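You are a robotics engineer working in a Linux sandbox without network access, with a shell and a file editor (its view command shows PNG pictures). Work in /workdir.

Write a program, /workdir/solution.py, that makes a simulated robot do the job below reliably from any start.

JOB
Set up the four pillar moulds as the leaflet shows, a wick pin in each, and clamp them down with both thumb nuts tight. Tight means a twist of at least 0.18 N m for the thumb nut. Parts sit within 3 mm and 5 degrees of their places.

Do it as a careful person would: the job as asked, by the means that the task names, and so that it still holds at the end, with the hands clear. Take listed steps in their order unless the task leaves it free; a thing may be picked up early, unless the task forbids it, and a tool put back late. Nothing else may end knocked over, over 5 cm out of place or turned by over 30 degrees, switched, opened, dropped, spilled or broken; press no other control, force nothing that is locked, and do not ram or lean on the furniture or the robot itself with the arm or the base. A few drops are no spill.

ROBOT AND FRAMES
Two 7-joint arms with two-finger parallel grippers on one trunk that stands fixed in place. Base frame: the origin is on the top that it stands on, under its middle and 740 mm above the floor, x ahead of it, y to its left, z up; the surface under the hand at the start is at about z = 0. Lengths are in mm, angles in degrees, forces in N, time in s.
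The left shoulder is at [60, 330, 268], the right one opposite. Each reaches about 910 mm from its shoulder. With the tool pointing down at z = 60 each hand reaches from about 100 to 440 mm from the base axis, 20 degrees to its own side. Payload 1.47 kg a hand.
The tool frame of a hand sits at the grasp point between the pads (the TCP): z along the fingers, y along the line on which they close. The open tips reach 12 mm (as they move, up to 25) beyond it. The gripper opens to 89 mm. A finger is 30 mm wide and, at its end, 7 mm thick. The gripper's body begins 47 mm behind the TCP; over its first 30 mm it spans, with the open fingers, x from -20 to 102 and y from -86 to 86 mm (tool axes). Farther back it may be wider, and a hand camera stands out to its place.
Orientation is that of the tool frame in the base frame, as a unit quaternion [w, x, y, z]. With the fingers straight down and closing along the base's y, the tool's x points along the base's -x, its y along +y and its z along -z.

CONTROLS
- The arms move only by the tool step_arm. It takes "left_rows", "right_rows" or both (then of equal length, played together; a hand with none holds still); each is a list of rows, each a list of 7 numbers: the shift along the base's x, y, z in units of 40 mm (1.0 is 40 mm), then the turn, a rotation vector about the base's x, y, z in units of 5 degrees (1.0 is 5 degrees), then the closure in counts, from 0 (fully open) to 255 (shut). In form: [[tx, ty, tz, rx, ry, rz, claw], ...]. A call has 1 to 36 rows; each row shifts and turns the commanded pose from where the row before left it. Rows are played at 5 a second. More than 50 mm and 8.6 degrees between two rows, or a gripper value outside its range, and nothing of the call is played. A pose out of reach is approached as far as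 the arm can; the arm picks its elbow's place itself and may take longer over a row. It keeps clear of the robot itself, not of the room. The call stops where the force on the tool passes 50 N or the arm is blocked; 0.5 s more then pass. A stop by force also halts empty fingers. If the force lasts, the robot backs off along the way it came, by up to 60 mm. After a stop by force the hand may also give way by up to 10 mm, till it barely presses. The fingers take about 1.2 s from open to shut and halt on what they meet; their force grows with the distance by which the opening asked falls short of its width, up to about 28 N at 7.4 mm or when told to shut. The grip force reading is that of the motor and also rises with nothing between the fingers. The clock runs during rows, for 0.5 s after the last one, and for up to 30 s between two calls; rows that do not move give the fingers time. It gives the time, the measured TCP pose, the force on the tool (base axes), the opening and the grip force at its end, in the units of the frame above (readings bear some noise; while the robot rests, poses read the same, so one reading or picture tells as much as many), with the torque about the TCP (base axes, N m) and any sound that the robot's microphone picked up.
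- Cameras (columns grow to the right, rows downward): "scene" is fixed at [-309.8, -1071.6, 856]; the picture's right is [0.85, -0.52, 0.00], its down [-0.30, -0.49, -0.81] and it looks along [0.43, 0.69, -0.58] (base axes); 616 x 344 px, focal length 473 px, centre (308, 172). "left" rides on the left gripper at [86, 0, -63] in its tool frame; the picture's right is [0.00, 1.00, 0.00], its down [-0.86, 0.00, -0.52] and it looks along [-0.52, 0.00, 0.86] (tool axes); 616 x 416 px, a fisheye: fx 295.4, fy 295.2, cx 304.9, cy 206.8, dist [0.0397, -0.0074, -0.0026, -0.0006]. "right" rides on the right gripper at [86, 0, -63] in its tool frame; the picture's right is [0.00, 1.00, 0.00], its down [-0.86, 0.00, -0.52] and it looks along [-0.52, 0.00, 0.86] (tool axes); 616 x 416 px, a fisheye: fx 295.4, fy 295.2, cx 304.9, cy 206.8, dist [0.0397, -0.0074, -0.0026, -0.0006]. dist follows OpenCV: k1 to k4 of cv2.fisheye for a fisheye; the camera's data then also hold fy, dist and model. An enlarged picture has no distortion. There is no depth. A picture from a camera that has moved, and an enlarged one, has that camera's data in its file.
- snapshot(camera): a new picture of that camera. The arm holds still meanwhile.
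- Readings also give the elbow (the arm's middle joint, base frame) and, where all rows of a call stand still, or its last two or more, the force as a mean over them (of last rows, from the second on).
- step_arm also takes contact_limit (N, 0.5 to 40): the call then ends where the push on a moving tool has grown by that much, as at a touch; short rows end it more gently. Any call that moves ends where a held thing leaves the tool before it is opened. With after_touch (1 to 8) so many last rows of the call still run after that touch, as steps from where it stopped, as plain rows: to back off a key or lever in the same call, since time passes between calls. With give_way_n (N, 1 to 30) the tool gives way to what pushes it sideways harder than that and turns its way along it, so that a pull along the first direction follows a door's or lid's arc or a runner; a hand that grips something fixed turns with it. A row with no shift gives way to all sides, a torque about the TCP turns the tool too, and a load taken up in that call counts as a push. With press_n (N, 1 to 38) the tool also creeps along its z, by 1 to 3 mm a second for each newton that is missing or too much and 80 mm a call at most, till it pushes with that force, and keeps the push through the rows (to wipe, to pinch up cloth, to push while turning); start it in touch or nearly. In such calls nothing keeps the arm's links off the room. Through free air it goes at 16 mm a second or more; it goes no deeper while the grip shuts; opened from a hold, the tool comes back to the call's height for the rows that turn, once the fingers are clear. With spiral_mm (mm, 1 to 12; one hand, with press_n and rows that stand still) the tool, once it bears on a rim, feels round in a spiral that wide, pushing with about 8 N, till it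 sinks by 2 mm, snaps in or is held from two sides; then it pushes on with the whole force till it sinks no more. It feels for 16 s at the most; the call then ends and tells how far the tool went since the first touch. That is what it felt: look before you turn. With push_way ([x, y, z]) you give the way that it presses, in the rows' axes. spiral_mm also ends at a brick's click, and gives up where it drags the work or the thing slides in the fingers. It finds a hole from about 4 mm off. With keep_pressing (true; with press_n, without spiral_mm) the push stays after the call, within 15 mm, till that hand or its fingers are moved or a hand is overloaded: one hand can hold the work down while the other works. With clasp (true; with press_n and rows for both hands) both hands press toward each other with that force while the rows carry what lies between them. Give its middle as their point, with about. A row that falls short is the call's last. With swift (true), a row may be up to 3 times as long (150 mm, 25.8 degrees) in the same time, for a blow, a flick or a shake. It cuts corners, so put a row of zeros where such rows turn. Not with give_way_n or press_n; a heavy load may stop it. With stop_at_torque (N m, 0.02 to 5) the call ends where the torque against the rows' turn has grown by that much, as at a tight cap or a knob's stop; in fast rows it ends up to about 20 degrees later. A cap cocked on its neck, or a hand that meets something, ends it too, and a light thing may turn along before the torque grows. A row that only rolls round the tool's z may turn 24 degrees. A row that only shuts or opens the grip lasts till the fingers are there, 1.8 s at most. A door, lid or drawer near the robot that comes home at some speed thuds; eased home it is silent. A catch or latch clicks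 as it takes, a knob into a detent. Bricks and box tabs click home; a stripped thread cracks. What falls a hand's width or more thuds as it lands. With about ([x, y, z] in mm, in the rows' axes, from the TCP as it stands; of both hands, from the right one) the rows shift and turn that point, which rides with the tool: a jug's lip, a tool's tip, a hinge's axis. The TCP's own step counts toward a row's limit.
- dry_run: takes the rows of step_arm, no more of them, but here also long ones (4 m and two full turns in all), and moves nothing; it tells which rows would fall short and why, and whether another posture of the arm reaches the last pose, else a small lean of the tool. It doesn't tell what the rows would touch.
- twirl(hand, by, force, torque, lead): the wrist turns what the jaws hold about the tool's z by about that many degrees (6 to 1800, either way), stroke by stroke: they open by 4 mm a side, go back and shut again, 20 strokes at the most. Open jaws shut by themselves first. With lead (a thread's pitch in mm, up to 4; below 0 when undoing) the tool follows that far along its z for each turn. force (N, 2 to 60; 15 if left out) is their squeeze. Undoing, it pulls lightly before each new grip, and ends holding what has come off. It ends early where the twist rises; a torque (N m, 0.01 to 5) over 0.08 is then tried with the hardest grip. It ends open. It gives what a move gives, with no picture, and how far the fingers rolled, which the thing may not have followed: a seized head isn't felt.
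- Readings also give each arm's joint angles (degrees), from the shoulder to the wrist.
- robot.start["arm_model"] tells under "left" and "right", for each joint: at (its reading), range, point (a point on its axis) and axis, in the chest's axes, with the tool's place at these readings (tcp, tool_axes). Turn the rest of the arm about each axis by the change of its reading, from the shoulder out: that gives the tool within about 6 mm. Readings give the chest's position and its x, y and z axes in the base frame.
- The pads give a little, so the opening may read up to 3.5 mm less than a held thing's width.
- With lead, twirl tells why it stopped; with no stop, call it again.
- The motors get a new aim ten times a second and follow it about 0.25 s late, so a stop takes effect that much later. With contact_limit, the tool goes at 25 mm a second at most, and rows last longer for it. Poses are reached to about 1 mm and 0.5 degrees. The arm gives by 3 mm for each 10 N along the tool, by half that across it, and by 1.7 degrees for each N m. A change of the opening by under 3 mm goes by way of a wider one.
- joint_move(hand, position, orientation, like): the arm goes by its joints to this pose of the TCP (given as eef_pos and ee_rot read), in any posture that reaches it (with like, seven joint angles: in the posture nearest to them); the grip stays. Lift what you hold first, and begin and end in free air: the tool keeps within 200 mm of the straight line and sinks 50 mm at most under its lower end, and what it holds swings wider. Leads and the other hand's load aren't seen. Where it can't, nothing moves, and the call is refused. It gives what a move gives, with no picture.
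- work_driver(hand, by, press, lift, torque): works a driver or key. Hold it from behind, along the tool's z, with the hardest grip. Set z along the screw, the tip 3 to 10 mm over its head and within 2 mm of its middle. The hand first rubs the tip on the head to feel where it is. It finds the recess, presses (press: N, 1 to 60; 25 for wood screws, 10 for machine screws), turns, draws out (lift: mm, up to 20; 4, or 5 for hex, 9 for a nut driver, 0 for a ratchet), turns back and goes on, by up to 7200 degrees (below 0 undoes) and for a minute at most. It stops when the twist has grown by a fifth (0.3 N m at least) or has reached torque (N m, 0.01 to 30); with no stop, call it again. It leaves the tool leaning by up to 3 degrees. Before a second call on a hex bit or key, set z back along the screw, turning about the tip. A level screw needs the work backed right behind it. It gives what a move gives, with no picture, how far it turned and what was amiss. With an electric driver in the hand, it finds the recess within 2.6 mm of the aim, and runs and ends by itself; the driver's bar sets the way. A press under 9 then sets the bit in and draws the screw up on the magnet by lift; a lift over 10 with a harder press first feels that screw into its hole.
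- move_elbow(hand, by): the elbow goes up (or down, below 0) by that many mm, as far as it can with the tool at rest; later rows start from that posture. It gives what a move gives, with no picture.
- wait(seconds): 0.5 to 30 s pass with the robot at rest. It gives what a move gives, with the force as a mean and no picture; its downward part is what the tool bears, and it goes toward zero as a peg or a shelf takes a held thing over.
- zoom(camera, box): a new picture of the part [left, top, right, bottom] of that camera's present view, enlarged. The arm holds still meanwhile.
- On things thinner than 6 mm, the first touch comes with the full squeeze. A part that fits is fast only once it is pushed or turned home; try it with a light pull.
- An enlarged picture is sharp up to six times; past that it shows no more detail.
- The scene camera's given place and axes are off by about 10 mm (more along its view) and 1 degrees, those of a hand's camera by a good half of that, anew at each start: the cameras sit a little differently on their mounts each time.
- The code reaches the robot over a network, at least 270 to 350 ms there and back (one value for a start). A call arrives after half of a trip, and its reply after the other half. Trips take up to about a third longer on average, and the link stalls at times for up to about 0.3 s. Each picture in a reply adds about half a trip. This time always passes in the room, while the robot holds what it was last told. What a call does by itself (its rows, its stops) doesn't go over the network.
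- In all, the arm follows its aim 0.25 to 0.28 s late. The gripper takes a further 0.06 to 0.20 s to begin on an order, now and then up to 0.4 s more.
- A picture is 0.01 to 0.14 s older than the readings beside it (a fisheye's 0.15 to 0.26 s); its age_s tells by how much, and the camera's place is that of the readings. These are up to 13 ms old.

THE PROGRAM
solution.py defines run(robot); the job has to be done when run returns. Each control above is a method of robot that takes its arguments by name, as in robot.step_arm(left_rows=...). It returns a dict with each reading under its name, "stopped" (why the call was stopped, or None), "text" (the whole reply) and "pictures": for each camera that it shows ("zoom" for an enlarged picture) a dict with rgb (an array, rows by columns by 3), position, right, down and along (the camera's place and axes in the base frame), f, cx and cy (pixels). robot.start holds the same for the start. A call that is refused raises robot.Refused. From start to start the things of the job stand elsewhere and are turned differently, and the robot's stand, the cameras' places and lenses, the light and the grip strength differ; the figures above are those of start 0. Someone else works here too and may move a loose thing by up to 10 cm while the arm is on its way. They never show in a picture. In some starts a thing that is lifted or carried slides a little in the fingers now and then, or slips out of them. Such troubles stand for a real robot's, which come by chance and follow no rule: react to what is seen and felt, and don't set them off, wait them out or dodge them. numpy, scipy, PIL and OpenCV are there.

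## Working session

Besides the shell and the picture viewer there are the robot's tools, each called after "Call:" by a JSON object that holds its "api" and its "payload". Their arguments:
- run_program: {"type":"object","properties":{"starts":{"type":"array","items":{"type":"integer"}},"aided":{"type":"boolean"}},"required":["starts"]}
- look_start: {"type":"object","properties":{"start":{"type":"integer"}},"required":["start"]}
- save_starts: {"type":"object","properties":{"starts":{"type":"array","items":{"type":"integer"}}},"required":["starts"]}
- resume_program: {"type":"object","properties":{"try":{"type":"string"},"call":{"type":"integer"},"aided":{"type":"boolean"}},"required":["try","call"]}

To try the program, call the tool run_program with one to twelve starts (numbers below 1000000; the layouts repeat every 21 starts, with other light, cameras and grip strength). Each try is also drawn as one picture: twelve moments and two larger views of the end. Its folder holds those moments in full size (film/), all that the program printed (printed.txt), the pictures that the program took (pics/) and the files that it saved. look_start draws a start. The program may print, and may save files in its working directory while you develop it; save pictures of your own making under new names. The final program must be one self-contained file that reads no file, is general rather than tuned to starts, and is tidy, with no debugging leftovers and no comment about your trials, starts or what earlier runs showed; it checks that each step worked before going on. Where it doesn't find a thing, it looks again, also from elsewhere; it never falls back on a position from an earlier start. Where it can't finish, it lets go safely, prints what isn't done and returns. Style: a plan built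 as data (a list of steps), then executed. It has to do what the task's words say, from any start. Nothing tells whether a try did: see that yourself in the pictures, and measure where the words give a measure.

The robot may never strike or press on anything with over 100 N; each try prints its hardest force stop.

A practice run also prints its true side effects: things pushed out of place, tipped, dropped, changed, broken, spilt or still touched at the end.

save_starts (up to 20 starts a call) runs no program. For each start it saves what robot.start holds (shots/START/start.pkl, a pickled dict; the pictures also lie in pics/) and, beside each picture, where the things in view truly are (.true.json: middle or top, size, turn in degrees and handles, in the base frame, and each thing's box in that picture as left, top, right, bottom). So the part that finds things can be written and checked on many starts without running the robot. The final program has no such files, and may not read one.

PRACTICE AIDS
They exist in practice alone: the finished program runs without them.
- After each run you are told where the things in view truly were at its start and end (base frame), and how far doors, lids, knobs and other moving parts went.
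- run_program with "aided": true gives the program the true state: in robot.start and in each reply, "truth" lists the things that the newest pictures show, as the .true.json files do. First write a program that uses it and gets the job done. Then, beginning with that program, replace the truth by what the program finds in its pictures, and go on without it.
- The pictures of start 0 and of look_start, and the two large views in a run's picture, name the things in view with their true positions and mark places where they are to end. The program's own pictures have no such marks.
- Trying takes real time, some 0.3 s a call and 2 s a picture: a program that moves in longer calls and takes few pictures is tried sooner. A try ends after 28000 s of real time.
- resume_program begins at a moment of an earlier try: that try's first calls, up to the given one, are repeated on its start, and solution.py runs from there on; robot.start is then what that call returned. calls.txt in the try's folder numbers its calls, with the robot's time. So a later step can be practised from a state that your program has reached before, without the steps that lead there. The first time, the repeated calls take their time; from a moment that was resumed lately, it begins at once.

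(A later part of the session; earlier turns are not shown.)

```bash
cd /workdir; cat src/f_survey.py
```

```text
# ------------------------------------------------------------ finding things

HUES = {"red": (2, 12), "yellow": (48, 13), "green": (135, 30), "blue": (224, 14)}     # middle and half width
CELL = 2.0
MAP_X, MAP_Y = np.arange(-120, 781, CELL), np.arange(-720, 721, CELL)
MAP = np.stack(np.broadcast_arrays(MAP_X[None], MAP_Y[:, None], 0.0), -1)
SIGHT = 420.0        # how far to the side a camera still sees well
SURE = 0.55          # the quality of a fit that can be believed


def from_above(view, image, z, stride=1):
    """A view's image drawn onto the level z of the map, and where it is seen well."""
    grid = MAP[::stride, ::stride] + UP * z
    near = np.hypot(*(grid - view.eye.at).T[:2]).T < SIGHT
    pixels = np.full((*near.shape, 2), -9.0)
    pixels[near] = view.project(grid[near])
    return view.sample(image, pixels), view.shows(pixels)


def grey_shares(view):
    """Each pixel's shares of red, green and blue, with the colour cast of the light taken out."""
    rgb = np.float32(view.rgb) + 3
    shares = rgb / rgb.mean(axis=2, keepdims=True)
    greyish = (np.ptp(shares, axis=2) < 0.35) & (rgb[..., 1] > 70)
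    return shares / np.median(shares[greyish], axis=0) if greyish.any() else shares


def tint(view, colour):
    """How clearly each pixel has this colour, from 0 to 1."""
    hue, saturation, _ = cv2.split(cv2.cvtColor(grey_shares(view), cv2.COLOR_RGB2HSV))
    middle, width = HUES[colour]
    return np.clip((saturation - 0.15) / 0.2, 0, 1) * np.clip((width - np.abs(wrap(hue - middle))) / 6 + 1, 0, 1)


def edge_field(views, z, channel):
    """The edges that the views agree on at level z, as complex numbers.

    Their angle is that of the gradient; for the grey channel it is doubled, so that the sign drops out.
    """
    total, count = 0, 0.7
    for view in views:
        value, seen = from_above(view, tint(view, channel) if channel in HUES else np.float32(view.rgb).mean(axis=2), z)
        slope = cv2.Sobel(value, -1, 1, 0) + 1j * cv2.Sobel(value, -1, 0, 1)
        size = np.abs(slope) + 1e-6
        edge = slope / (size + (1.2 if channel in HUES else cv2.blur(value, (9, 9)) / 4 + 10))
        seen = ndimage.binary_erosion(seen)
        total = total + seen * (edge * slope / size if channel == "grey" else edge)
        count = count + seen
    return total / count


def match(edges, shape, half, yaw, blur):
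    """How well a circle (half = radius) or a rectangle (half = two half sides) fits at each cell.

    Of a rectangle's long sides, the one that fits less well counts.
    """
    reach = int((np.linalg.norm(half) + 3 * blur) / CELL) + 2
    local = np.stack(np.meshgrid(*[np.arange(-reach, reach + 1) * CELL] * 2), -1) @ turn_z(yaw)[:2, :2]
    gap = np.linalg.norm(local, axis=2) - half[0] if len(half) == 1 else outside(*(np.abs(local) - half).T).T
    normal = np.gradient(gap, axis=1) + 1j * np.gradient(gap, axis=0)
    normal = normal / (np.abs(normal) + 1e-6)
    weight = np.exp(-0.5 * (gap / blur) ** 2)
    kernel = (normal ** 2 if shape.channel == "grey" else -shape.sign * normal) * weight / weight.sum()
    sides = [kernel * (local[..., 1] * sign > 0) for sign in (-1, 1)] if len(half) == 2 and half[1] < half[0] else [kernel]
    return np.min([sum(cv2.filter2D(np.float32(take(edges)), -1, np.float32(take(side)), borderType=cv2.BORDER_CONSTANT)
                       for take in (np.real, np.imag)) for side in sides], axis=0)


def best_places(edges, shape, half, count, blur=1.6, yaws=(0,)):
    """The poses on the table at which an outline fits best."""
    score, best_yaw = np.full(edges.shape, -1, np.float32), np.zeros(edges.shape)
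    for yaw in yaws:
        fitness = match(edges, shape, np.array(half), yaw, blur)
        best_yaw[fitness > score] = yaw
        score = np.maximum(score, fitness)
    keep_off = np.maximum(np.array(half * 2) * 1.3 if len(half) == 1 else (max(half[0] * 0.15, 30), half[1] * 0.15), 14) / CELL
    places = []
    for _ in range(count):
        row, column = np.unravel_index(np.argmax(score), score.shape)
        places.append(Pose(MAP[row, column], turn_z(best_yaw[row, column])))
        cv2.ellipse(score, ((int(column), int(row)), tuple(2 * keep_off), best_yaw[row, column]), -1, -1)
    return places


def nearest_views(views, pose, count=5):
    """The views that show a place best."""
    at = pose.at[None] + UP * 10
    showing = [view for view in views if view.shows(view.project(at))[0] and apart(view.eye.at, pose.at) < SIGHT]
    return sorted(showing, key=lambda view: np.linalg.norm(view.eye.at - pose.at) / view.focal[0])[:count]


def ways(pose, *names):
    """Freedoms for a fit: shifts along a pose's own axes (x, y, z) and turns about them (X, Y, Z)."""
    return [np.roll([*pose.axes[:, "xyz".index(name.lower())], 0, 0, 0], 3 * name.isupper()) for name in names]


def turning(axis, point, pose):
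    """The freedom of a pose to turn about an axis through a point."""
    return [*np.cross(np.radians(axis), pose.at - point), *axis]


def has_spokes(views, place, colour):
    """Whether the ring at a place is a cap: its three spokes make the brightness swing round it."""
    angle = np.radians(np.arange(0, 360, 5))
    circle = place.at + np.column_stack([np.cos(angle), np.sin(angle), 0 * angle]) * (RING_RADIUS[colour] + 0.5) / 2 + UP * 14
    swings = []
    for view in nearest_views(views, place, 3):
        level = np.log(view.sample(view.rgb, view.project(circle)) + 15.0)
        swings.append(np.abs(np.exp(3j * np.outer([1, 2], angle)) @ level).sum(axis=0).max() / len(angle))
    return np.median(swings or [0]) > 0.11


def is_black(views, place):
    """Whether the thing at a place is without colour, as a nut is."""
    points = place.at + np.array([[8, 0, 18], [-8, 0, 18], [0, 8, 18], [0, -8, 18]])
    colours = [view.sample(view.rgb, view.project(points)).mean(axis=0) for view in nearest_views(views, place, 3)]
    return bool(colours) and np.median([np.ptp(rgb) / (rgb.max() + 25) for rgb in colours]) < 0.24


def has_its_colour(part, pose, views):
    """Whether a foot's or a cap's colour shows where it would be at this pose."""
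    insides = [view.blank(np.ones_like(view.open_pixels), part.hulls(), pose, 0) == 0 for view in views]
    return any(tint(view, part.colour)[inside].sum() > 0.25 * inside.sum() for view, inside in zip(views, insides))


def round_places(part, views, free, floor=0.0):
    """Places on a floor where a round part may stand."""
    level, radius, count = {"tube": (90, part.radius - 1.3, 4), "pin": (3, DISC_RADIUS, 24),
                            "nut": (14, NUT_RADIUS, 10)}.get(part.kind, (14, part.radius, 3))
    places = best_places(edge_field(views, floor + level, part.shape.channel) * free, part.shape, (radius,), count)
    return [place.shifted(UP * floor) for place in places if part.kind != "nut" or is_black(views, place)]


def guesses(part, views, free):
    """Poses that a part may stand in, on the cells that are `free`, with the freedoms and spans to try them by."""
    shape = part.shape
    if part.kind == "plate":
        places = best_places(edge_field(views, 14, "light") * free, shape, PLATE_HALF, 4, 3, range(0, 180, 3))
        return [(place @ Pose(0 * UP, turn_z(flip)), ways(place, *"xyZ"), [14, 5, 2]) for place in places for flip in (0, 180)]
    if part.kind == "bar":
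        places = best_places(edge_field(views, 22, "grey") * free, shape, BAR_HALF, 5, 2.5, range(0, 180, 2))
        return [(part.centred(place.shifted(UP * (rest + 7)), turn([roll, 0, 0])), ways(place, *"xyZzY"), [12, 5, 1.5, 0, 0])
                for place in places for rest in (0, 7, 14) for roll in (0, 90)]
    places = round_places(part, views, free)
    if part.kind in RINGS:
        places = [fit(shape, place, nearest_views(views, place), FLAT, [10, 10]).pose for place in places]
        places = [place for place in places if has_spokes(views, place, part.colour) == (part.kind == "cap")]
    return [(place, FLAT, [6, 6]) for place in places]


def falls(part, views, free, floor):
    """Like `guesses`, for a round part that may have fallen onto a floor."""
    found = [(place, FLAT, [6, 6]) for place in round_places(part, views, free, floor)[:8]]
    if part.kind in ("pin", "tube"):
        level, lean, flips = (floor + 6, 96, (0, 180)) if part.kind == "pin" else (floor + part.radius, 90, (0,))
        for look in (Shape(), Shape("light", 1), Shape("light", -1)):       # any edges, or a bright or a dark stripe
            edges = edge_field(views, level, look.channel) * free
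            found += [(part.centred(place.shifted(UP * level), turn_z(flip) @ turn_y(lean)), ways(place, *"xyZz"), [16, 4, 4, 4])
                      for place in best_places(edges, look, (part.height / 2, part.radius), 4, 2, range(0, 180, 5)) for flip in flips]
    return found


def likely_poses(part, views, others, free):
    """Where a part may have got to, clear of the `others`; the likeliest first."""
    plate = next(other for other in others if other.kind == "plate")
    views = [view.without([other for other in others if other is not plate]) for view in views]
    on_plate = plate.blocks()[0].beside(MAP)
    if part.kind == "bar":
        tries = guesses(part, views, free)
    else:
        tries = falls(part, views, free & (on_plate > 5), 0) \
            + falls(part, views, free & (np.abs(on_plate) > 5) & (on_plate < part.height / 2), plate.height)
    fits = [fit(part.shape, pose, nearest_views(views, pose), freedoms, spans) for pose, freedoms, spans in tries]
    poses = []
    for found in sorted(fits, key=lambda found: -found.quality * found.share):
        log("likely", part, part.middle_at(found.pose), found.pose.lean, found.quality, found.share, quiet=len(poses) > 3)
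        if found.quality > 0.2 and all(apart(part.middle_at(found.pose), part.middle_at(pose)) > 25 for pose in poses):
            poses.append(found.pose)
    return poses


def lie_of(part, views, blocks):
    """The fit of a part in close views of about its place, whichever way up it lies."""
    level = Pose(part.middle * [1, 1, 0], turn_z(part.pose.yaw))
    if part.kind == "bar":
        return max((fit(part.shape, part.centred(level.shifted(UP * z), turn([roll, pitch, 0])), views,
                        ways(level, *"xyzZYX"), [5, 4, 4, 0, 0, 0], blocks)
                    for roll in (0, 90) for z, pitch in ((7, 0), (21, 0), (15, 3), (15, -3))), key=lambda found: found.quality)

    def attempt(pose, shift, swing):
        turns = [turning(axis, part.middle_at(pose), pose) for axis in pose.axes.T[:2]]
        return fit(part.shape, pose, views, [*FLAT, SHIFT_Z, *turns], [shift] * 3 + [swing] * 2, blocks, guesses=2)

    def merit(found):       # the underside has fewer edges, and so fits more easily
        sunk = part.outline(found.pose)[:, 2].min() < -3
        return found.quality * min(found.share / 0.8, 1) - 0.12 * (found.pose.lean > 60 and not slender) - sunk

    slender = part.kind in ("pin", "tube")
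    fits = [attempt(part.pose, 7, 0)]
    if merit(fits[0]) < 0.8:
        ends = [part.pose] if slender and part.upright else [part.pose, part.flipped(part.pose)]
        poses = ends[1:] + [end.shifted(UP * 16) for end in ends]
        if not slender:
            edge = level.shifted(UP * (part.outline(part.pose)[:, 2].min() + part.radius))
            poses += [part.centred(edge, turn_z(yaw) @ turn_y(90)) for yaw in range(0, 360, 30)]
        elif not part.upright:       # it may lean on something
            level_axis = unit(np.cross(UP, part.pose.axes[:, 2]))
            poses += [part.centred(Pose(part.middle + UP * abs(pitch) * 0.8), turn(level_axis * pitch) @ end.axes)
                      for end in ends[:1 + (part.kind == "pin")] for pitch in (-32, -16, 16, 32)]
        fits += [attempt(pose, 10, 0) for pose in poses]
        fits += [attempt(found.pose, 5, 14) for found in sorted(fits, key=merit)[-3:]]
    return max(fits, key=merit)


def locate(parts, views, others=(), free=True):
    """Find these parts in the views, clear of the `others`; returns those that were not found."""
    blocks = [block for other in others for block in other.blocks()]
    free = free & np.all([block.beside(MAP) > 2 for block in blocks] + [np.ones(MAP.shape[:2], bool)], axis=0)
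    fits = []
    for name, part in {str(part): part for part in parts}.items():
        for pose, freedoms, spans in guesses(part, views, free):
            fits.append((name, fit(part.shape, pose, nearest_views(views, pose), freedoms, spans, blocks)))
    missing, taken = list(parts), list(others)
    for name, found in sorted(fits, key=lambda item: -item[1].quality):
        part = next((part for part in missing if str(part) == name), None)
        if part and found.quality > SURE - 0.1 * (part.kind in RINGS) and not any(other.overlaps(found.pose) for other in taken):
            part.pose = found.pose
            log("found", part, found.pose.at, found.pose.lean, found.quality)
            missing.remove(part)
            taken.append(part)
    return missing


def learn_mounts(mounts, views, rings, passes):
    """Calibrate the cameras on coloured parts; each pass has a span to search and the least quality that counts."""
    for span, least in passes:
        sightings = []
        for part in rings:
            fits = [fit(part.shape, part.pose, [view], FLAT, [span, span])
                    for view in nearest_views(views, part.pose, len(views))]
            sightings.append((part, [found.scans[0] for found in fits if found.quality > least
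                                     and found.scans[0].share > 0.8 and found.scans[0].scale < 1.9]))
        calibrate(mounts, [(part, scans) for part, scans in sightings if len(scans) > 1])
    for view in views:
        view.open_pixels = view.mask_hand()


def rough_rings(views):
    """Places of the feet and caps, as far as they show before the cameras are calibrated."""
    return [Part("cap" if has_spokes(views, place, colour) else "foot", colour, place) for colour in COLOURS
            for place in best_places(edge_field(views, 12, colour), shape_of("cap", colour), (RING_RADIUS[colour],), 2, 4)]


def find_leaflet(views):
    """The pose of the middle of the leaflet's lower edge: the one on which most of its outline is found."""
    edges = edge_field(views, 0, "grey") * (MAP[..., 0] > 250) * (np.abs(MAP[..., 1]) < 330)
    lines = best_places(edges, LEAFLET_SHAPE, (0.1, LEAFLET_HALF), 16, 2, range(-20, 21, 2))
    places = [line @ Pose([0, along, 0]) for line in lines for along in (-100, -50, 0, 50, 100)]
    fits = [fit(LEAFLET_SHAPE, place, nearest_views(views, place, 6), ways(place, *"xyZ"), [4, 30, 1]) for place in places]
    return max(fits, key=lambda found: found.quality ** 2 * found.points).pose


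def clear_of_leaflet(leaflet, points):
    """How far places on the table are from the leaflet's stand and the wall behind it."""
    back, along, _ = np.moveaxis(leaflet.inverse().apply(points), -1, 0)
    return np.minimum(outside(-back, np.abs(along) - LEAFLET_HALF), leaflet.at[0] + LEAFLET_DEPTH - points[..., 0])


def bare_table(view, shaded):
    """The pixels that show nothing but table: its colour, and no edge but for soft shadows where it is `shaded`."""
    level = cv2.GaussianBlur(np.log(np.float32(view.rgb) + 25), (0, 0), 1.0)
    slope = np.hypot(cv2.Sobel(level, -1, 1, 0), cv2.Sobel(level, -1, 0, 1)).max(axis=2)
    colourful = np.ptp(cv2.blur(grey_shares(view), (3, 3)), axis=2) > 0.3
    smooth = view.open_pixels * ((slope < np.where(shaded, 0.5, 0.2)) & ~colourful)
    smooth = cv2.morphologyEx(smooth, cv2.MORPH_OPEN, np.ones((3, 3)))
    _, labels, stats, _ = cv2.connectedComponentsWithStats(smooth, connectivity=4)
    return np.uint8(smooth & (stats[:, cv2.CC_STAT_AREA] > 6000)[labels])


class Clutter:
    """The room that other things may take up: all that no camera has seen past onto the bare table."""

    STRIDE, LEVEL, LEVELS = 2, 12.0, 26

    def __init__(self):
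        self.map = MAP[::self.STRIDE, ::self.STRIDE]
        self.ground = (self.map[..., 0] > 0) & np.all([block.beside(self.map) > 22 for block in ROBOT_BLOCKS], axis=0)
        self.counts = np.zeros((self.LEVELS, 3, *self.ground.shape), np.int16)
        self.solid = self.distances = None

    def carve(self, views, parts, leaflet):
        """Count how often each cell is seen against something unknown, the bare table and something known."""
        for view in views:
            rest = view.blank(np.ones_like(view.open_pixels), [LEAFLET_SHAPE.samples[:, 0]], leaflet, 4)
            lit = np.ones_like(rest)
            for part in parts:
                view.blank(rest, part.hulls(), part.pose, 5)
                view.blank(lit, [hull * [1, 1, 0] for hull in part.hulls()], part.pose, 30)
            picture = np.uint8(np.where(rest, bare_table(view, lit == 0), 2))
            for level, counts in enumerate(self.counts):
                image, shown = from_above(view, picture, level * self.LEVEL, self.STRIDE)
                counts += shown & (image == np.arange(3)[:, None, None])
        self.forget([])

    def forget(self, blocks):
        """Clear the cells on which these blocks stand."""
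        for block in blocks:
            self.ground &= block.beside(self.map) > 8
        blocked, bare, known = self.counts.transpose(1, 0, 2, 3)
        solid = (bare < np.clip((bare + blocked) / 3, 1, 2)) & ((blocked > 0) | (known == 0))
        solid[0] = ndimage.binary_opening(solid[0] & self.ground, np.ones((3, 3)))
        self.solid = np.pad(np.logical_and.accumulate(solid), ((0, 3), (0, 0), (0, 0)))
        self.distances = ndimage.distance_transform_edt(~self.solid, (self.LEVEL, *[CELL * self.STRIDE] * 2))

    def distance(self, points):
        cells = (points - self.map[0, 0]) / [CELL * self.STRIDE, CELL * self.STRIDE, self.LEVEL]
        return ndimage.map_coordinates(self.distances, np.moveaxis(cells, -1, 0)[::-1], order=1, mode="nearest")
```

```bash
cd /workdir; cat src/g_scene.py src/i_survey.py
```

```text
# ------------------------------------------------------ room, routes and grasps

TILTS = (0, -10, 10, -20, 20, -30, 30, -40, 40, -50, 50)
STEEPEST = 59.0      # the tilt up to which the hand can set a part down
TIPPING_ROLL = 53.0  # the bar tips off its side at 41 degrees
QUARTER_COST = 100.0 # the cost of a grasp that leaves its part a quarter turn off upright
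LEAST_ROOM = 3.0


class Scene:
    """Where everything is."""

    def __init__(self):
        self.parts = []
        self.leaflet = None
        self.clutter = Clutter()

    def carve(self, views):
        """Learn from these views what room is free."""
        self.clutter.carve(views, self.parts, self.leaflet)

    def without(self, parts):
        scene = copy(self)
        scene.parts = [part for part in self.parts if part not in parts]
        return scene

    def of_kind(self, kind):
        return [part for part in self.parts if part.kind == kind]

    @property
    def plate(self):
        return self.of_kind("plate")[0]

    def floor(self, point):
        """The level of the table or the plate at a point."""
        return self.plate.height if self.plate.blocks()[0].beside(point) < 12 else 0.0

    def blocks(self, without=()):
        return [block for part in self.parts if part not in without for block in part.blocks()]

    def blocks_near(self, part, at):
        """The blocks of all the other parts but those in the stack at a point."""
        return [block for block in self.blocks([part]) if not block.is_under(at)]

    def room(self, points, blocks):
        """The least distance from these points to anything that they could meet, the table left out."""
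        low, high = points.min(axis=0), points.max(axis=0)
        middle, span = (low + high) / 2, np.linalg.norm((high - low)[:2]) / 2
        gaps = [block.distance(points).min() for block in [*blocks, *ROBOT_BLOCKS]
                if block.top > low[2] - 1 and block.beside(middle) < span + 30]
        if self.parts:
            back, along, up = self.leaflet.inverse().apply(points).T
            sine, cosine = np.sin(np.radians(LEAFLET_LEAN)), np.cos(np.radians(LEAFLET_LEAN))
            gaps += [outside(up * sine - back * cosine, np.abs(along) - LEAFLET_HALF, up - LEAFLET_LENGTH * cosine).min() - 3,
                     self.leaflet.at[0] + LEAFLET_DEPTH - high[0], self.clutter.distance(points).min()]
        return float(min([30, *gaps]))


def arm_room(side, points):
    """How far these points of a hand stay outside the margins that the arms keep from their columns."""
    return min((np.hypot(*(points - at)[:, :2].T) - np.where((name != side) & (points[:, 2] > 150), 125, 80)).min()
               for name, at in SHOULDER.items())


def tool_yaw(pose):
    return heading(pose.axes[:, 1]) - 90


def spin(side, pose):
    """The tool's yaw against its arm's direction; the wrist cannot turn through 0."""
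    return (tool_yaw(pose) - heading(pose.at - SHOULDER[side])) % 360


def arc(side, start, goal, height, pull):
    """Poses that go up, swing about the arm's base, drawn in by `pull`, and come down."""
    ends = np.array([(apart(pose.at, SHOULDER[side]), heading(pose.at - SHOULDER[side]), spin(side, pose),
                      max(pose.at[2], height)) for pose in (start, goal)])
    ends[0, 0] += 20 * (ends[0, 0] < 150 and start.at[2] < height - 60)      # rise away from the arm's own column
    leans = [turn_z(-tool_yaw(pose)) @ pose.axes for pose in (start, goal)]
    lean = turn_between(*leans)
    outward, around, twist, rise = ends[1] - ends[0]
    length = np.linalg.norm([abs(outward) + 3.2 * abs(pull), np.radians(around) * ends[:, 0].max(), rise])
    count = int(max(length / 36, np.hypot(around + twist, np.linalg.norm(lean)) / 7)) + 3
    poses = []
    for share in np.interp(np.arange(count + 1), [0, 1, count - 1, count], [0, 0.5 / (count - 1), 1 - 0.5 / (count - 1), 1]):
        radius, direction, own, z = ends[0] + share * (ends[1] - ends[0])
        at = SHOULDER[side] * [1, 1, 0] + turn_z(direction) @ [radius - pull * np.sin(np.pi * share), 0, z]
        poses.append(Pose(at, turn_z(direction + own) @ turn(share * lean) @ leans[0]))
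    return poses + [goal]


def routes(scene, side, start, goal, body, load):
    """Ways from one pose to another on which the hand and its load (`body`) touch nothing.

    The shortest comes first, but a load is carried past the plate rather than over what stands on it.
    """
    blocks, plate = scene.blocks([load]), scene.plate.blocks()[0] if load else None
    lowest = STUD_TOP + 12 - min(pose.apply(body)[:, 2].min() - pose.at[2] for pose in (start, goal))
    at_ends = min(12, *(scene.room(pose.apply(body), blocks) - 1 for pose in (start, goal)))
    low = [arc(side, start, goal, lowest, pull) for pull in (0, 70, 130, -70)]
    if load:
        low[:3] = sorted(low[:3], key=lambda poses: sum(plate.beside(pose.at) < 0 for pose in poses) + len(poses) / 4)
    high = ((290, 0), (290, 70), (360, 0), (290, 150), (360, 100), (360, -100), (420, 60))
    for poses in chain(low, (arc(side, start, goal, max(height, lowest), pull) for height, pull in high)):
        if all(posture(side, pose) for pose in poses[::2]) \
                and all(arm_room(side, pose.apply(body)) > -8 for pose in poses) \
                and all(scene.room(pose.apply(body), blocks) >= at_ends for pose in poses):
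            yield poses


def open_width(part, play):
    return min(FULL_OPENING, round(part.width + 2 * play))


def grip_pose(part, frame, tips, tilt):
    """The tool with its pads about a frame's z and their lowest corner at the height `tips` in it."""
    tool = tool_pose(UP * tips, 0, tilt)
    along, (sine, cosine) = tool.axes[:, 2], np.abs(tool.axes[2, ::2])
    ahead = min(part.height / 3, 12) * sine
    if sine and part.kind != "bar":              # a low part is held near that corner
        ahead = max(ahead, 15 * cosine - part.height / 6 * cosine / sine)
    return frame @ tool.shifted(UP * 15 * sine - along * (tip_reach(part.width) + 0.4) + ahead * unit(along * [1, 1, 0]))


def grips(part, tilt, floor=0.0):
    """Tool poses of about this tilt in which the fingers would hold a part as it now lies on a `floor`."""
    pose = part.pose
    if part.kind == "bar":
        tips = GRIP_Z["bar"] - part.height / 2 if part.upright else 1.0
        return [grip_pose(part, Pose(part.middle, turn_z(pose.yaw + flip)), tips, tilt) for flip in (0, 180)]
    if part.upright or pose.lean > 160:
        at, tips = (pose.at, GRIP_Z[part.kind]) if part.upright else (part.flipped(pose).at, 2.0)
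        return [grip_pose(part, Pose(at, turn_z(yaw)), tips, tilt) for yaw in range(0, 360, 10)]
    ends = [pose, part.flipped(pose)] if part.kind == "tube" else [pose]
    heights = {"pin": (14, 26, 38, 50, 62), "tube": (50, 30)}.get(part.kind, [GRIP_Z[part.kind]])
    pads = np.concatenate([hull for play in (0, 7) for hull in finger_hulls(open_width(part, play))[:2]])
    poses = []
    for end, facing, roll, tips in product(ends, (1, -1), (0, 20, -20), heights):
        axis, slant = end.axes[:, 2], end.lean - tilt           # the tool's angle to that axis
        if not 0 < slant < (100 if part.kind == "tube" else 125):
            continue
        across = turn(axis * roll) @ unit(np.cross(UP, axis)) * facing
        raised = np.cross(axis, across) * facing                # across the axis too, and away from the table
        tool = grip_pose(part, Pose(end.at, np.column_stack([np.cross(across, axis), across, axis])), tips, -facing * slant)
        depth = -((tool.apply(pads) - end.at) @ raised).min()
        least = max(floor + 1.3 - tool.apply(pads)[:, 2].min(), 0) / raised[2]
        for lift in (least, depth - 3) if depth - least > 7 else (least,):
            if depth - lift > 2.9 and part.distance(end, tool.apply(BODY_POINTS) + raised * lift) > 4:
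                poses.append(tool.shifted(raised * lift))
    return poses


def landings(part, hold):
    """Orientations of the tool in which a part, held like this, can be stood on the table, the best first.

    Each comes with the quarter turns by which the part is then still off upright.  A bar held on
    its side is leant past its tipping point, so that it settles on its broad face.
    """
    axis = hold.axes[:, 2]
    if part.kind == "bar" and abs(axis[1]) > 0.7:
        return [(0, turn([roll, 0, 0]) @ POINTING_DOWN) for roll in (-TIPPING_ROLL, TIPPING_ROLL)]
    slant = np.degrees(np.arctan2(axis[0], -axis[2]))
    tilts = slant - np.copysign([0, 90, 180], slant)
    return [(quarters, turn_y(tilt) @ POINTING_DOWN) for quarters, tilt in enumerate(tilts) if abs(tilt) < STEEPEST]


def setting_down(part, hold, seat):
    """Tool poses that bring a part, held like this, to a seat; it may be turned there as far as it is alike all round."""
    yaws = (0, 180) if part.kind == "bar" else range(0, 360, 10)
    return [Pose(seat.at, turn_z(yaw) @ seat.axes) @ hold.inverse() for yaw in yaws]


def rated(scene, part, side, tools, play, at):
    """Those of the tool poses that have room and reach, each with its cost; the part is at `at` meanwhile."""
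    blocks = scene.blocks_near(part, at)
    hands = [hand_points(open_width(part, gap), 5) for gap in (0, play)]
    options = []
    for tool in tools:
        if not 8 < spin(side, tool) < 352:
            continue
        shut, spread = (tool.apply(points) for points in hands)
        margin = min(arm_room(side, spread + UP * rise) for rise in (0, 110))
        room = min(scene.room(points, blocks) for points in (shut, spread)) if margin > -6 and shut[:, 2].min() > 1 else 0
        postures = [posture(side, tool.shifted(UP * rise)) for rise in (0, 160)] if room >= LEAST_ROOM else [None]
        if all(postures):
            strain = max(strain for _, strain in postures)
            crowding = max(20 - room, 0) ** 2 / 8 + max(12 - margin, 0) + 0.3 * max(250 - apart(tool.at, SHOULDER[OTHER[side]]), 0)
            options.append((tool, crowding + 0.06 * strain + 0.4 * max(strain - 90, 0)))
    return options


@dataclass
class Grasp:
    part: Part
    side: str
    pick: Pose           # the tool where it takes the part
    drop: Pose           # and where it lets go, if that is settled
    cost: float

    def is_like(self, other):
        return self.side == other.side and np.linalg.norm(turn_between(self.pick.axes, other.pick.axes)) < 25


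def grasps(scene, part, seat, tilts, busy):
    """Ways to take a part and, if a seat is given, to bring it there; the best first.  `busy` is the side now at work."""
    found = []
    for tilt in tilts:
        if found and min(grasp.cost for grasp in found) < 0.8 * abs(tilt) - 3:
            continue
        for side in SIDES:
            picks = rated(scene, part, side, grips(part, tilt, scene.floor(part.middle)), 7, part.middle)
            drops = [(None, 0)]
            if picks and seat:
                hold = picks[0][0].inverse() @ Pose(part.pose.at, turn_z(part.pose.yaw if part.kind == "bar" else 0))
                drops = rated(scene, part, side, setting_down(part, hold, seat), 5, seat.at)
            for pick, pick_cost in picks if drops else ():
                costs = [cost + (0.015 * abs(spin(side, drop) - spin(side, pick)) if drop else 0) for drop, cost in drops]
                total = pick_cost + min(costs) + 0.8 * max(abs(tilt), 180 - pick.lean) + 3 * (side != busy)
                if not part.upright:
                    quarters, axes = landings(part, part.hold_in(pick))[0]
                    total += QUARTER_COST * quarters + 0.3 * (180 - Pose(pick.at, axes).lean)
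                found.append(Grasp(part, side, pick, drops[np.argmin(costs)][0], total))
    distinct = []
    for grasp in sorted(found, key=lambda grasp: grasp.cost):
        if not any(grasp.is_like(other) for other in distinct):
            distinct.append(grasp)
    return distinct


def free_spots(scene, part, side):
    """Places on the table where an arm has room all round to put a part down, the best first."""
    spots = MAP[::15, ::15].reshape(-1, 3)
    reach = {name: np.linalg.norm((spots - at)[:, :2], axis=1) for name, at in SHOULDER.items()}
    spots = spots[(spots[:, 0] > 150) & (np.abs(spots[:, 1]) < 450) & (reach[side] > 235) & (reach[OTHER[side]] > 280)]
    blocks = scene.blocks([part]) + ROBOT_BLOCKS
    room = np.min([*(block.beside(spots) for block in blocks), scene.clutter.distance(spots),
                   clear_of_leaflet(scene.leaflet, spots), scene.leaflet.at[0] + 60 - spots[:, 0]], axis=0)
    merit = np.minimum(room, 110) - 0.06 * np.linalg.norm(spots - scene.plate.pose.at, axis=1)
    return [spots[index] for index in np.argsort(-merit) if room[index] > part.radius + 25]


# ---------------------------------------------------------------- the survey

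STATIONS = [(330, 520, 200), (130, 560, 130), (450, 430, 60), (590, 400, 180), (330, 250, 180), (170, 100, 170),
            (350, 0, 90), (430, 130, 20)]        # x, y and tool yaw of the left camera; the right one's are mirrored
STATION_Z, STATION_TILT = 410.0, 20.0


def station_pose(side, station, twist):
    x, y, yaw = station
    tool = tool_pose(np.zeros(3), (yaw + twist) * MIRROR[side], STATION_TILT)
    return tool.shifted([x, y * MIRROR[side], STATION_Z] - tool.apply(CAMERA_ON_TOOL.at))


def station_views(hands, twist=0, near=None, count=2 * len(STATIONS)):
    """Pictures from over the table: from all stations, or from those nearest to a point."""
    poses = [(side, station_pose(side, station, twist)) for side in SIDES[::-1] for station in STATIONS]
    if near is not None:
        reach = sorted(apart(pose.at, near) for _, pose in poses)[count - 1]
        poses = [(side, pose) for side, pose in poses if apart(pose.at, near) <= reach]
    views = []
    for side, pose in sorted(poses, key=lambda item: hands.arms[item[0]] is not hands.arm):
        hands.use(side)
        hands.arm.aim_fingers(FULL_OPENING)
        if hands.try_travel(pose):
            views.append(hands.arm.snapshot())
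            log("station", side, view=views[-1])
    return views


def close_views(hands, side):
    """Enlarged pictures of one coloured part from all round, to calibrate a camera on."""
    hands.use(side)
    rings = [part for part in hands.scene.parts if part.kind in RINGS]
    views = []
    for ring in sorted(rings, key=lambda ring: apart(ring.pose.at, (270, 30 * MIRROR[side])))[:3]:
        direction = heading(ring.pose.at - SHOULDER[side])
        points = ring.pose.apply(np.concatenate(ring.hulls()) * 1.3)
        for angle in (30, 130, 230, 330):
            view = hands.look_at(points, [direction + angle], 160)
            if view and fit(ring.shape, ring.pose, [view], FLAT, [5, 5]).quality > 0.5:
                views.append(view)
                log("close", side, view=view, items=[(ring.shape, ring.pose)])
        if len(views) >= 3:
            break
    return views


def survey(hands):
    """Calibrate the cameras and find the kit, the leaflet and whatever else takes up room."""
    scene, mounts = hands.scene, [arm.mount for arm in hands.arms.values()]
    hands.unfold()
    views = station_views(hands)
    rings = rough_rings(views)
    learn_mounts(mounts, views, rings, ((16, 0.3), (6, 0.5), (3, 0.7)))
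    groups = [[Part(kind, colour) for kind in RINGS for colour in COLOURS], [Part("plate")],
              [Part("tube", colour) for colour in COLOURS], [Part("bar")], [Part("pin") for _ in range(4)],
              [Part("nut") for _ in range(2)]]
    parts, scene.leaflet = [], find_leaflet(views)
    for twist in (35, -35, None):
        for index, group in enumerate(groups):
            groups[index] = locate(group, views, parts, clear_of_leaflet(scene.leaflet, MAP) > 10)
            parts += [part for part in group if part not in groups[index]]
        missing = [str(part) for group in groups for part in group]
        if not missing:
            break
        if twist is None:
            raise Stuck(f"not found: {', '.join(missing)}")
        views += station_views(hands, twist)
    scene.parts = parts
    log("leaflet", scene.leaflet.at, scene.leaflet.yaw)
    scene.carve(views)
    for side in sorted(SIDES, key=lambda side: side != hands.arm.side):
        views += close_views(hands, side)
    learn_mounts(mounts, views, [part for part in parts if part.kind in RINGS], ((5, 0.6), (1.5, 0.7)))
    log("mounts", *[mount.error for mount in mounts])
```

```bash
cd /workdir; cat src/h_hands.py src/k_plan.py
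```

```text
# --------------------------------------------------- carrying and setting down

MIRROR = {"left": 1, "right": -1}
SAFE_Z = 118.0       # finger tips at this height pass over every loose part
INNER_REACH = 230.0  # nearer to its base, an arm cannot point straight down
PIN_SWING = 2.3      # from the camera, a pin's disc that has swung farther looks just like one that has slid


class Unclear(Trouble):
    """A picture does not tell how a part sits in the fingers."""


class Astray(Trouble):
    """A part is not where it was thought to be."""

    def __init__(self, part, how="is not where it was"):
        super().__init__(f"the {part} {how}")
        self.part = part


def rest_pose(side):
    return tool_pose([200, 700 * MIRROR[side], 380], -110 * MIRROR[side])


class Hands:
    """Both arms, one at work and the other out of the way, and what the working one holds."""

    def __init__(self, robot, scene):
        self.link, self.scene = Link(robot), scene
        self.arms = {side: Arm(self.link, side) for side in SIDES}
        self.arm = None
        self.load = self.hold = None       # the part in the hand, and its pose in the tool frame

    @property
    def side(self):
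        return self.arm and self.arm.side

    def unfold(self):
        """Bring both arms from wherever they are to their rest poses."""
        for arm in self.arms.values():
            arm.move(Pose([*arm.pose.at[:2], max(arm.pose.at[2], 360)], arm.pose.axes))
        waiting = [side for side in SIDES[::-1] if not self.arms[side].jump(rest_pose(side))]
        if not all(self.arms[side].jump(rest_pose(side)) for side in waiting):
            raise Trouble("the arms found no way to their rest poses")

    def park(self):
        """Take the working arm out of the way, and leave it in an easy posture."""
        arm = self.arm
        if arm and (not self.try_travel(rest_pose(arm.side)) or arm.is_wound_up(15)):
            self.rise(380)
            if not arm.jump(rest_pose(arm.side)) and apart(arm.pose.at, rest_pose(arm.side).at) > 20:
                raise Trouble(f"the {arm.side} arm found no way aside")
        self.arm = None

    def use(self, side):
        if self.arm is not self.arms[side] or self.arm.is_wound_up(55):
            log("park", self.arm and (self.arm.side, self.arm.reading("joint angles")), quiet=self.arm is not self.arms[side])
            self.park()
        self.arm = self.arms[side]

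    def rise(self, height):
        """Go straight up."""
        pose = self.arm.pose
        if pose.at[2] < height:
            self.arm.play(self.arm.rows_along([pose.shifted(UP * min(20, height - pose.at[2]))], 10))
            outward = (pose.at - SHOULDER[self.side]) * [1, 1, 0]
            at = pose.at + unit(outward) * 20 * (np.linalg.norm(outward) < 150)
            self.arm.play(self.arm.rows_along([Pose([*at[:2], height], pose.axes)]))

    def withdraw(self):
        """Lift the hand clear; fingers that hold no known load are first opened a little."""
        if self.arm:
            if self.load is None and self.arm.claw > 250:
                self.arm.set_fingers(min(self.arm.opening + 14, FULL_OPENING))
            self.rise(250 if self.load else 200)

    def body(self):
        """Points all over the hand and its load, in the tool frame."""
        points = hand_points(round(max(self.arm.opening, FULL_OPENING - CLAW_STEP * self.arm.claw)), 10)
        return np.vstack([points, self.hold.apply(surface(self.load.hulls(), 8))]) if self.load else points

    def route(self, goal, onward=()):
        """A clear way to a pose from which the arm can go on through the `onward` poses, or None."""
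        arm = self.arm
        for poses in islice(routes(self.scene, arm.side, arm.pose, goal, self.body(), self.load), 4):
            if arm.reaches([*poses[::1 + len(poses) // 12], *poses[-2:], *onward]):
                return poses
        return None

    def try_travel(self, goal, onward=()):
        poses = self.route(goal, onward)
        if poses:
            self.arm.move(*poses)
        return bool(poses)

    def travel(self, goal):
        if not self.try_travel(goal):
            raise Trouble(f"the {self.arm.side} arm found no route")

    def look_at(self, points, yaws, height=75.0):
        """An enlarged picture of these points from above, with the first of the tool yaws that will do; or None."""
        side = self.arm.side
        self.arm.aim_fingers(FULL_OPENING)
        middle = np.array([*(points.min(axis=0) + points.max(axis=0))[:2] / 2, max(points[:, 2].max() + height, 175)])
        middle += unit((middle - SHOULDER[side]) * [1, 1, 0]) * max(INNER_REACH - apart(middle, SHOULDER[side]), 0)
        for yaw in yaws:
            goal = tool_pose(middle + turn_z(yaw) @ [15, 0, 0], yaw)
            if 8 < spin(side, goal) < 352 and self.scene.room(goal.apply(self.body()), self.scene.blocks()) > 10 \
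                    and self.try_travel(goal):
                return self.arm.zoom(points)
        return None

    def sight(self, part, pick, least):
        """Find a part under the hand anew; gives the view and the pose for the grip, moved along with the part."""
        view = self.arm.snapshot()
        freedoms, spans = (ways(pick, "y"), [2]) if part.kind == "bar" else (FLAT, [5, 5])
        found = fit(part.shape, part.pose, [view], freedoms, spans, self.scene.blocks_near(part, part.pose.at))
        log("see", part, found.pose.at - part.pose.at, found.quality, view=view, items=[(part.shape, found.pose)])
        if found.quality < least:
            raise Astray(part)
        if found.quality > 0.5:
            pick, part.pose = pick.shifted(found.pose.at - part.pose.at), found.pose
        return view, pick

    def approach(self, options):
        """Go over the part by the first of the grasps that the arm can carry through, and give that one."""
        first = options[0].side
        for grasp in [*[option for option in options if option.side == first][:5], *options[:12]]:
            self.use(grasp.side)
            self.arm.aim_fingers(open_width(grasp.part, 7))
            lowest = grasp.pick.apply(self.body())[:, 2].min()
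            onward = [grasp.pick]
            if grasp.drop:
                onward += [*arc(grasp.side, grasp.pick, grasp.drop, 230, 0)[::6], grasp.drop.shifted(UP * 90), grasp.drop]
            if self.try_travel(grasp.pick.shifted(UP * (max(SAFE_Z, grasp.part.top + 10) - lowest)), onward):
                log("==", grasp.part, grasp.side, grasp.cost, tool_yaw(grasp.pick), 180 - grasp.pick.lean, self.link.readings["time"], self.arm.reading("joint angles").round())
                return grasp
        return None

    def take(self, grasp, review, least):
        """Take a part from the pose over it, if it shows there with the `least` quality; `review` is given that view."""
        part, arm = grasp.part, self.arm
        view, pick = self.sight(part, grasp.pick, least)
        review(view, part)
        over = UP * (part.top + 8 - pick.apply(self.body())[:, 2].min())
        if arm.pose.at[2] > (pick.at + over)[2] + 30:
            arm.move(pick.shifted(over))
            _, pick = self.sight(part, pick, least)
        arm.settle(pick.shifted(over), 0.7)
        if arm.feel(pick, 6):
            if arm.pose.at[2] > pick.at[2] + 2.5:
                raise Astray(part)
            arm.move(arm.pose.shifted(0.5 * UP))
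        arm.settle(Pose([*pick.at[:2], arm.pose.at[2]], pick.axes), 1.1)
        arm.set_fingers(0)
        log("grip", arm.opening, arm.reading("finger_force"), arm.pose.at - pick.at, arm.reading("ft_force"))
        if abs(arm.opening + 1.2 - part.width) > 3.2:
            raise Astray(part)
        self.load, self.hold = part, part.hold_in(arm.pose)
        arm.move(arm.pose.shifted(UP * 12), stride=6)

    @property
    def load_pose(self):
        return self.arm.pose @ self.hold

    def holds_on(self):
        return self.arm.opening > self.load.width - 4

    def measure_load(self):
        """Find how the part sits in the fingers now, as it may have slid.  Of the bar, too little shows for that."""
        part, points = self.load, self.load.outline(self.load_pose)
        if not self.holds_on():
            raise Astray(part)
        if part.kind == "bar":
            return
        view = self.arm.zoom(np.vstack([points, points - UP * 14]))
        view.open_pixels = view.frame_mask()
        tool, shape = view.tool, HELD_PIN_SHAPE if part.kind == "pin" else part.shape
        pads, across = tool.apply(UP * 12), tool.axes[:, 1]
        names = {"pin": "zy", "nut": "zyY"}.get(part.kind, "zyYx")     # what the picture can tell apart

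        def attempt(names, slide, rock, span):
            pose = Pose(pads - UP * slide, turn(across * rock)) @ (tool @ self.hold).shifted(-pads)
            freedoms = dict(z=SHIFT_Z, y=ways(tool, "y")[0], x=ways(tool, "x")[0], Y=turning(across, pads, pose))
            spans = dict(z=span, y=0.2 * span * (part.kind == "pin"), x=0.6 * span, Y=span)
            return fit(shape, pose, [view], [freedoms[name] for name in names], [spans[name] for name in names], guesses=3)

        slides = [slide for slide in (0, 7, 14, 21, 28) if slide <= part.height * 0.8 + 4]
        fits = [attempt(names, 0, 0, 0)]
        if fits[0].quality < 0.85:
            fits += [attempt(names, slide, 0, 5) for slide in slides]
        if max(found.quality for found in fits) < (0.5 if part.kind == "pin" else 0.85):
            fits += [attempt("zyY" if part.kind == "pin" else names, slide, rock, 5)
                     for slide in slides[:2] for rock in (0, 8, -8)]
        found = max(fits, key=lambda found: found.quality - 0.06 * min(np.linalg.norm(found.pose.at - fits[0].pose.at), 1.4))
        hold = tool.inverse() @ found.pose
        log("hold", hold.at - self.hold.at, turn_between(self.hold.axes, hold.axes), fits[0].quality, found.quality, view=view, items=[(shape, found.pose)])
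        if found.quality < 0.5:
            raise Unclear(f"the {part} does not sit well in the fingers")
        if part.kind != "pin" or np.linalg.norm(hold.at - self.hold.at) > PIN_BLUR:
            self.hold = hold

    def look_past_load(self, points):
        """An enlarged picture of these points, with the load blanked from it."""
        view = self.arm.zoom(points)
        view.blank(view.open_pixels, self.load.hulls(), self.load_pose)
        return view

    def tool_for(self, seat, like):
        """The tool pose near `like` that brings the load upright onto a seat."""
        held = like @ self.hold
        axes = turn(unit(np.cross(held.axes[:, 2], UP)) * held.lean) @ held.axes
        if self.load.kind == "bar":
            axes = turn_z(held.yaw + wrap(2 * (seat.yaw - held.yaw)) / 2)
        return Pose(seat.at, axes) @ self.hold.inverse()

    def let_go(self):
        """Open the fingers and draw them off the load, first along themselves if one lies under it."""
        part, arm = self.load, self.arm
        part.pose, self.load = self.load_pose, None
        rolled = abs(arm.pose.axes[2, 1]) > 0.3
        arm.set_fingers(open_width(part, 3 if rolled else 5))
        start = arm.pose.shifted(-arm.pose.axes[:, 2] * 18 * rolled)
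        clear = start.shifted(UP * (part.top + 6 - start.apply(self.body())[:, 2].min()))
        arm.play(arm.rows_along([start, clear][not rolled:], 4 if rolled else 12) + [[0, 0, 0.6, 0, 0, 0, arm.claw]])

    def resting(self, spot, axes):
        """The pose in which a tool of this orientation brings its load down on a spot of the table."""
        load = Pose(0 * UP, axes) @ self.hold
        fingers = hand_points(open_width(self.load, 3), 5) @ axes[2]
        low = min(self.load.outline(load)[:, 2].min(), fingers.min() - 1.2)
        return Pose([*(spot - load.apply(UP * self.load.height / 2))[:2], -low], axes)

    def put_aside(self):
        """Set the load down on a free spot of the table; if not upright, then so that it can be righted from there."""
        part, scene, side = self.load, self.scene, self.side
        body, blocks = self.hold.apply(surface(part.hulls(), 8)), scene.blocks([part])

        def drops(spot, quarters, axes):
            tools = [self.resting(spot, turn_z(yaw) @ axes) for yaw in range(0, 360, 10)]
            tools = [tool for tool in tools if tool.apply(body)[:, 2].min() < 9 and scene.room(tool.apply(body) + UP, blocks) > 15]
            for tool, _ in sorted(rated(scene, part, side, tools, 3, spot), key=lambda option: option[1])[::4]:
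                part.pose = (tool @ self.hold).shifted(-UP * tool.apply(body)[:, 2].min())
                if not quarters or any(grasp.cost < QUARTER_COST * quarters - 25 for grasp in grasps(scene, part, None, (40, 50), side)):
                    yield spot, tool

        for quarters, axes in landings(part, self.hold):
            options = (islice(drops(spot, quarters, axes), 2) for spot in free_spots(scene, part, side)[:90:3])
            for spot, drop in islice(chain.from_iterable(options), 8):
                if self.try_travel(drop.shifted(UP * 110), [drop]):
                    return self.lower_onto(spot, drop)
        raise Trouble(f"there is no place to put the {part} down")

    def lower_onto(self, spot, drop):
        part, arm = self.load, self.arm
        try:
            self.measure_load()
        except Unclear:
            pass                                  # it is let down by touch all the same
        options = [turn_z(tool_yaw(drop)) @ axes for _, axes in landings(part, self.hold)]
        options = [axes for axes in options if np.linalg.norm(turn_between(axes, drop.axes)) < 12] or [drop.axes]
        down = self.resting(spot, options[0])
        arm.move(down.shifted(UP * 30), stride=25)
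        arm.settle(down.shifted(UP * 30), 0.8)
        standing = part.outline(down @ self.hold)[:, 2].min() < 0.5
        arm.feel(down.shifted(-UP * down.apply(hand_points(round(part.width), 5))[:, 2].min() * standing), 4, 2.5)
        if not self.holds_on():
            raise Astray(part)
        self.let_go()
        part.pose = part.pose.shifted(-UP * part.outline(part.pose)[:, 2].min())
        if part.kind == "bar":
            part.pose = Pose(part.middle * [1, 1, 0], turn_z(part.pose.yaw))


# ------------------------------------------------------------------ the plan

@dataclass(eq=False)
class Step:
    action: object       # the method of Job that does it
    kind: str
    place: object = None
    done: bool = False

    def __str__(self):
        where = {-STUD_AT: " at the red end", STUD_AT: " at the blue end", None: ""}.get(self.place, f" of the {self.place} mould")
        return f"{self.action.__name__.replace('_', ' ')} the {self.kind}{where}"


def make_plan():
    """The leaflet's steps.  The nuts are tightened in turn, and the first once more."""
    return [*(Step(Job.set_in, kind, colour) for kind in ("foot", "pin", "tube", "cap") for colour in COLOURS),
            Step(Job.set_in, "bar"),
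            *(Step(action, "nut", stud) for stud in (-STUD_AT, STUD_AT) for action in (Job.screw_on, Job.run_down)),
            *(Step(Job.tighten, "nut", stud) for stud in (STUD_AT, -STUD_AT, STUD_AT))]


ATTEMPTS = 6


def remaining(job, plan):
    """The steps still to do; one whose part is no longer in its place is open again."""
    for step in plan:
        step.done = (step.kind, step.place) in job.filled and (step.done or step.action in (Job.set_in, Job.screw_on))
    return [step for step in plan if not step.done]


def work(job, plan):
    """Do the first open step till none is left."""
    failures = dict.fromkeys(plan, 0)
    trouble = None
    while remaining(job, plan):
        step = remaining(job, plan)[0]
        try:
            if trouble:
                job.recover(trouble)
                trouble = None
            else:
                log("STEP", step, job=job)
                step.action(job, step.kind, step.place)
                step.done = True
                job.vouched.clear()
        except Trouble as new:
            print(f"{step}: {new}")
            log("TROUBLE", new)
            trouble = new
            failures[step] += 1
            if failures[step] >= ATTEMPTS:
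                raise Stuck(f"could not {step}") from new


def clear_away(hands, refused):
    """Put down what is still held, and take the hands out of the way, as far as that can be done."""
    def put_down():
        if hands.load and hands.holds_on():
            hands.put_aside()

    def set_down_here():
        if hands.load and hands.holds_on():
            hands.arm.feel(hands.arm.pose.shifted(-UP * hands.arm.pose.at[2]), 4)
            hands.let_go()
        hands.load = None

    for action in (hands.withdraw, put_down, set_down_here, hands.withdraw, hands.park):
        try:
            action()
        except (Trouble, refused) as reason:
            print(f"While clearing away: {reason}.")


def run(robot):
    job, plan = Job(robot), make_plan()
    try:
        survey(job.hands)
        work(job, plan)
    except (Stuck, Trouble, robot.Refused) as reason:
        print(f"Stopped: {reason}.")
    clear_away(job.hands, robot.Refused)
    undone = dict.fromkeys(map(str, remaining(job, plan)))
    print(f"Not done: {'; '.join(undone)}." if undone else "The moulds are set up and clamped.")
```

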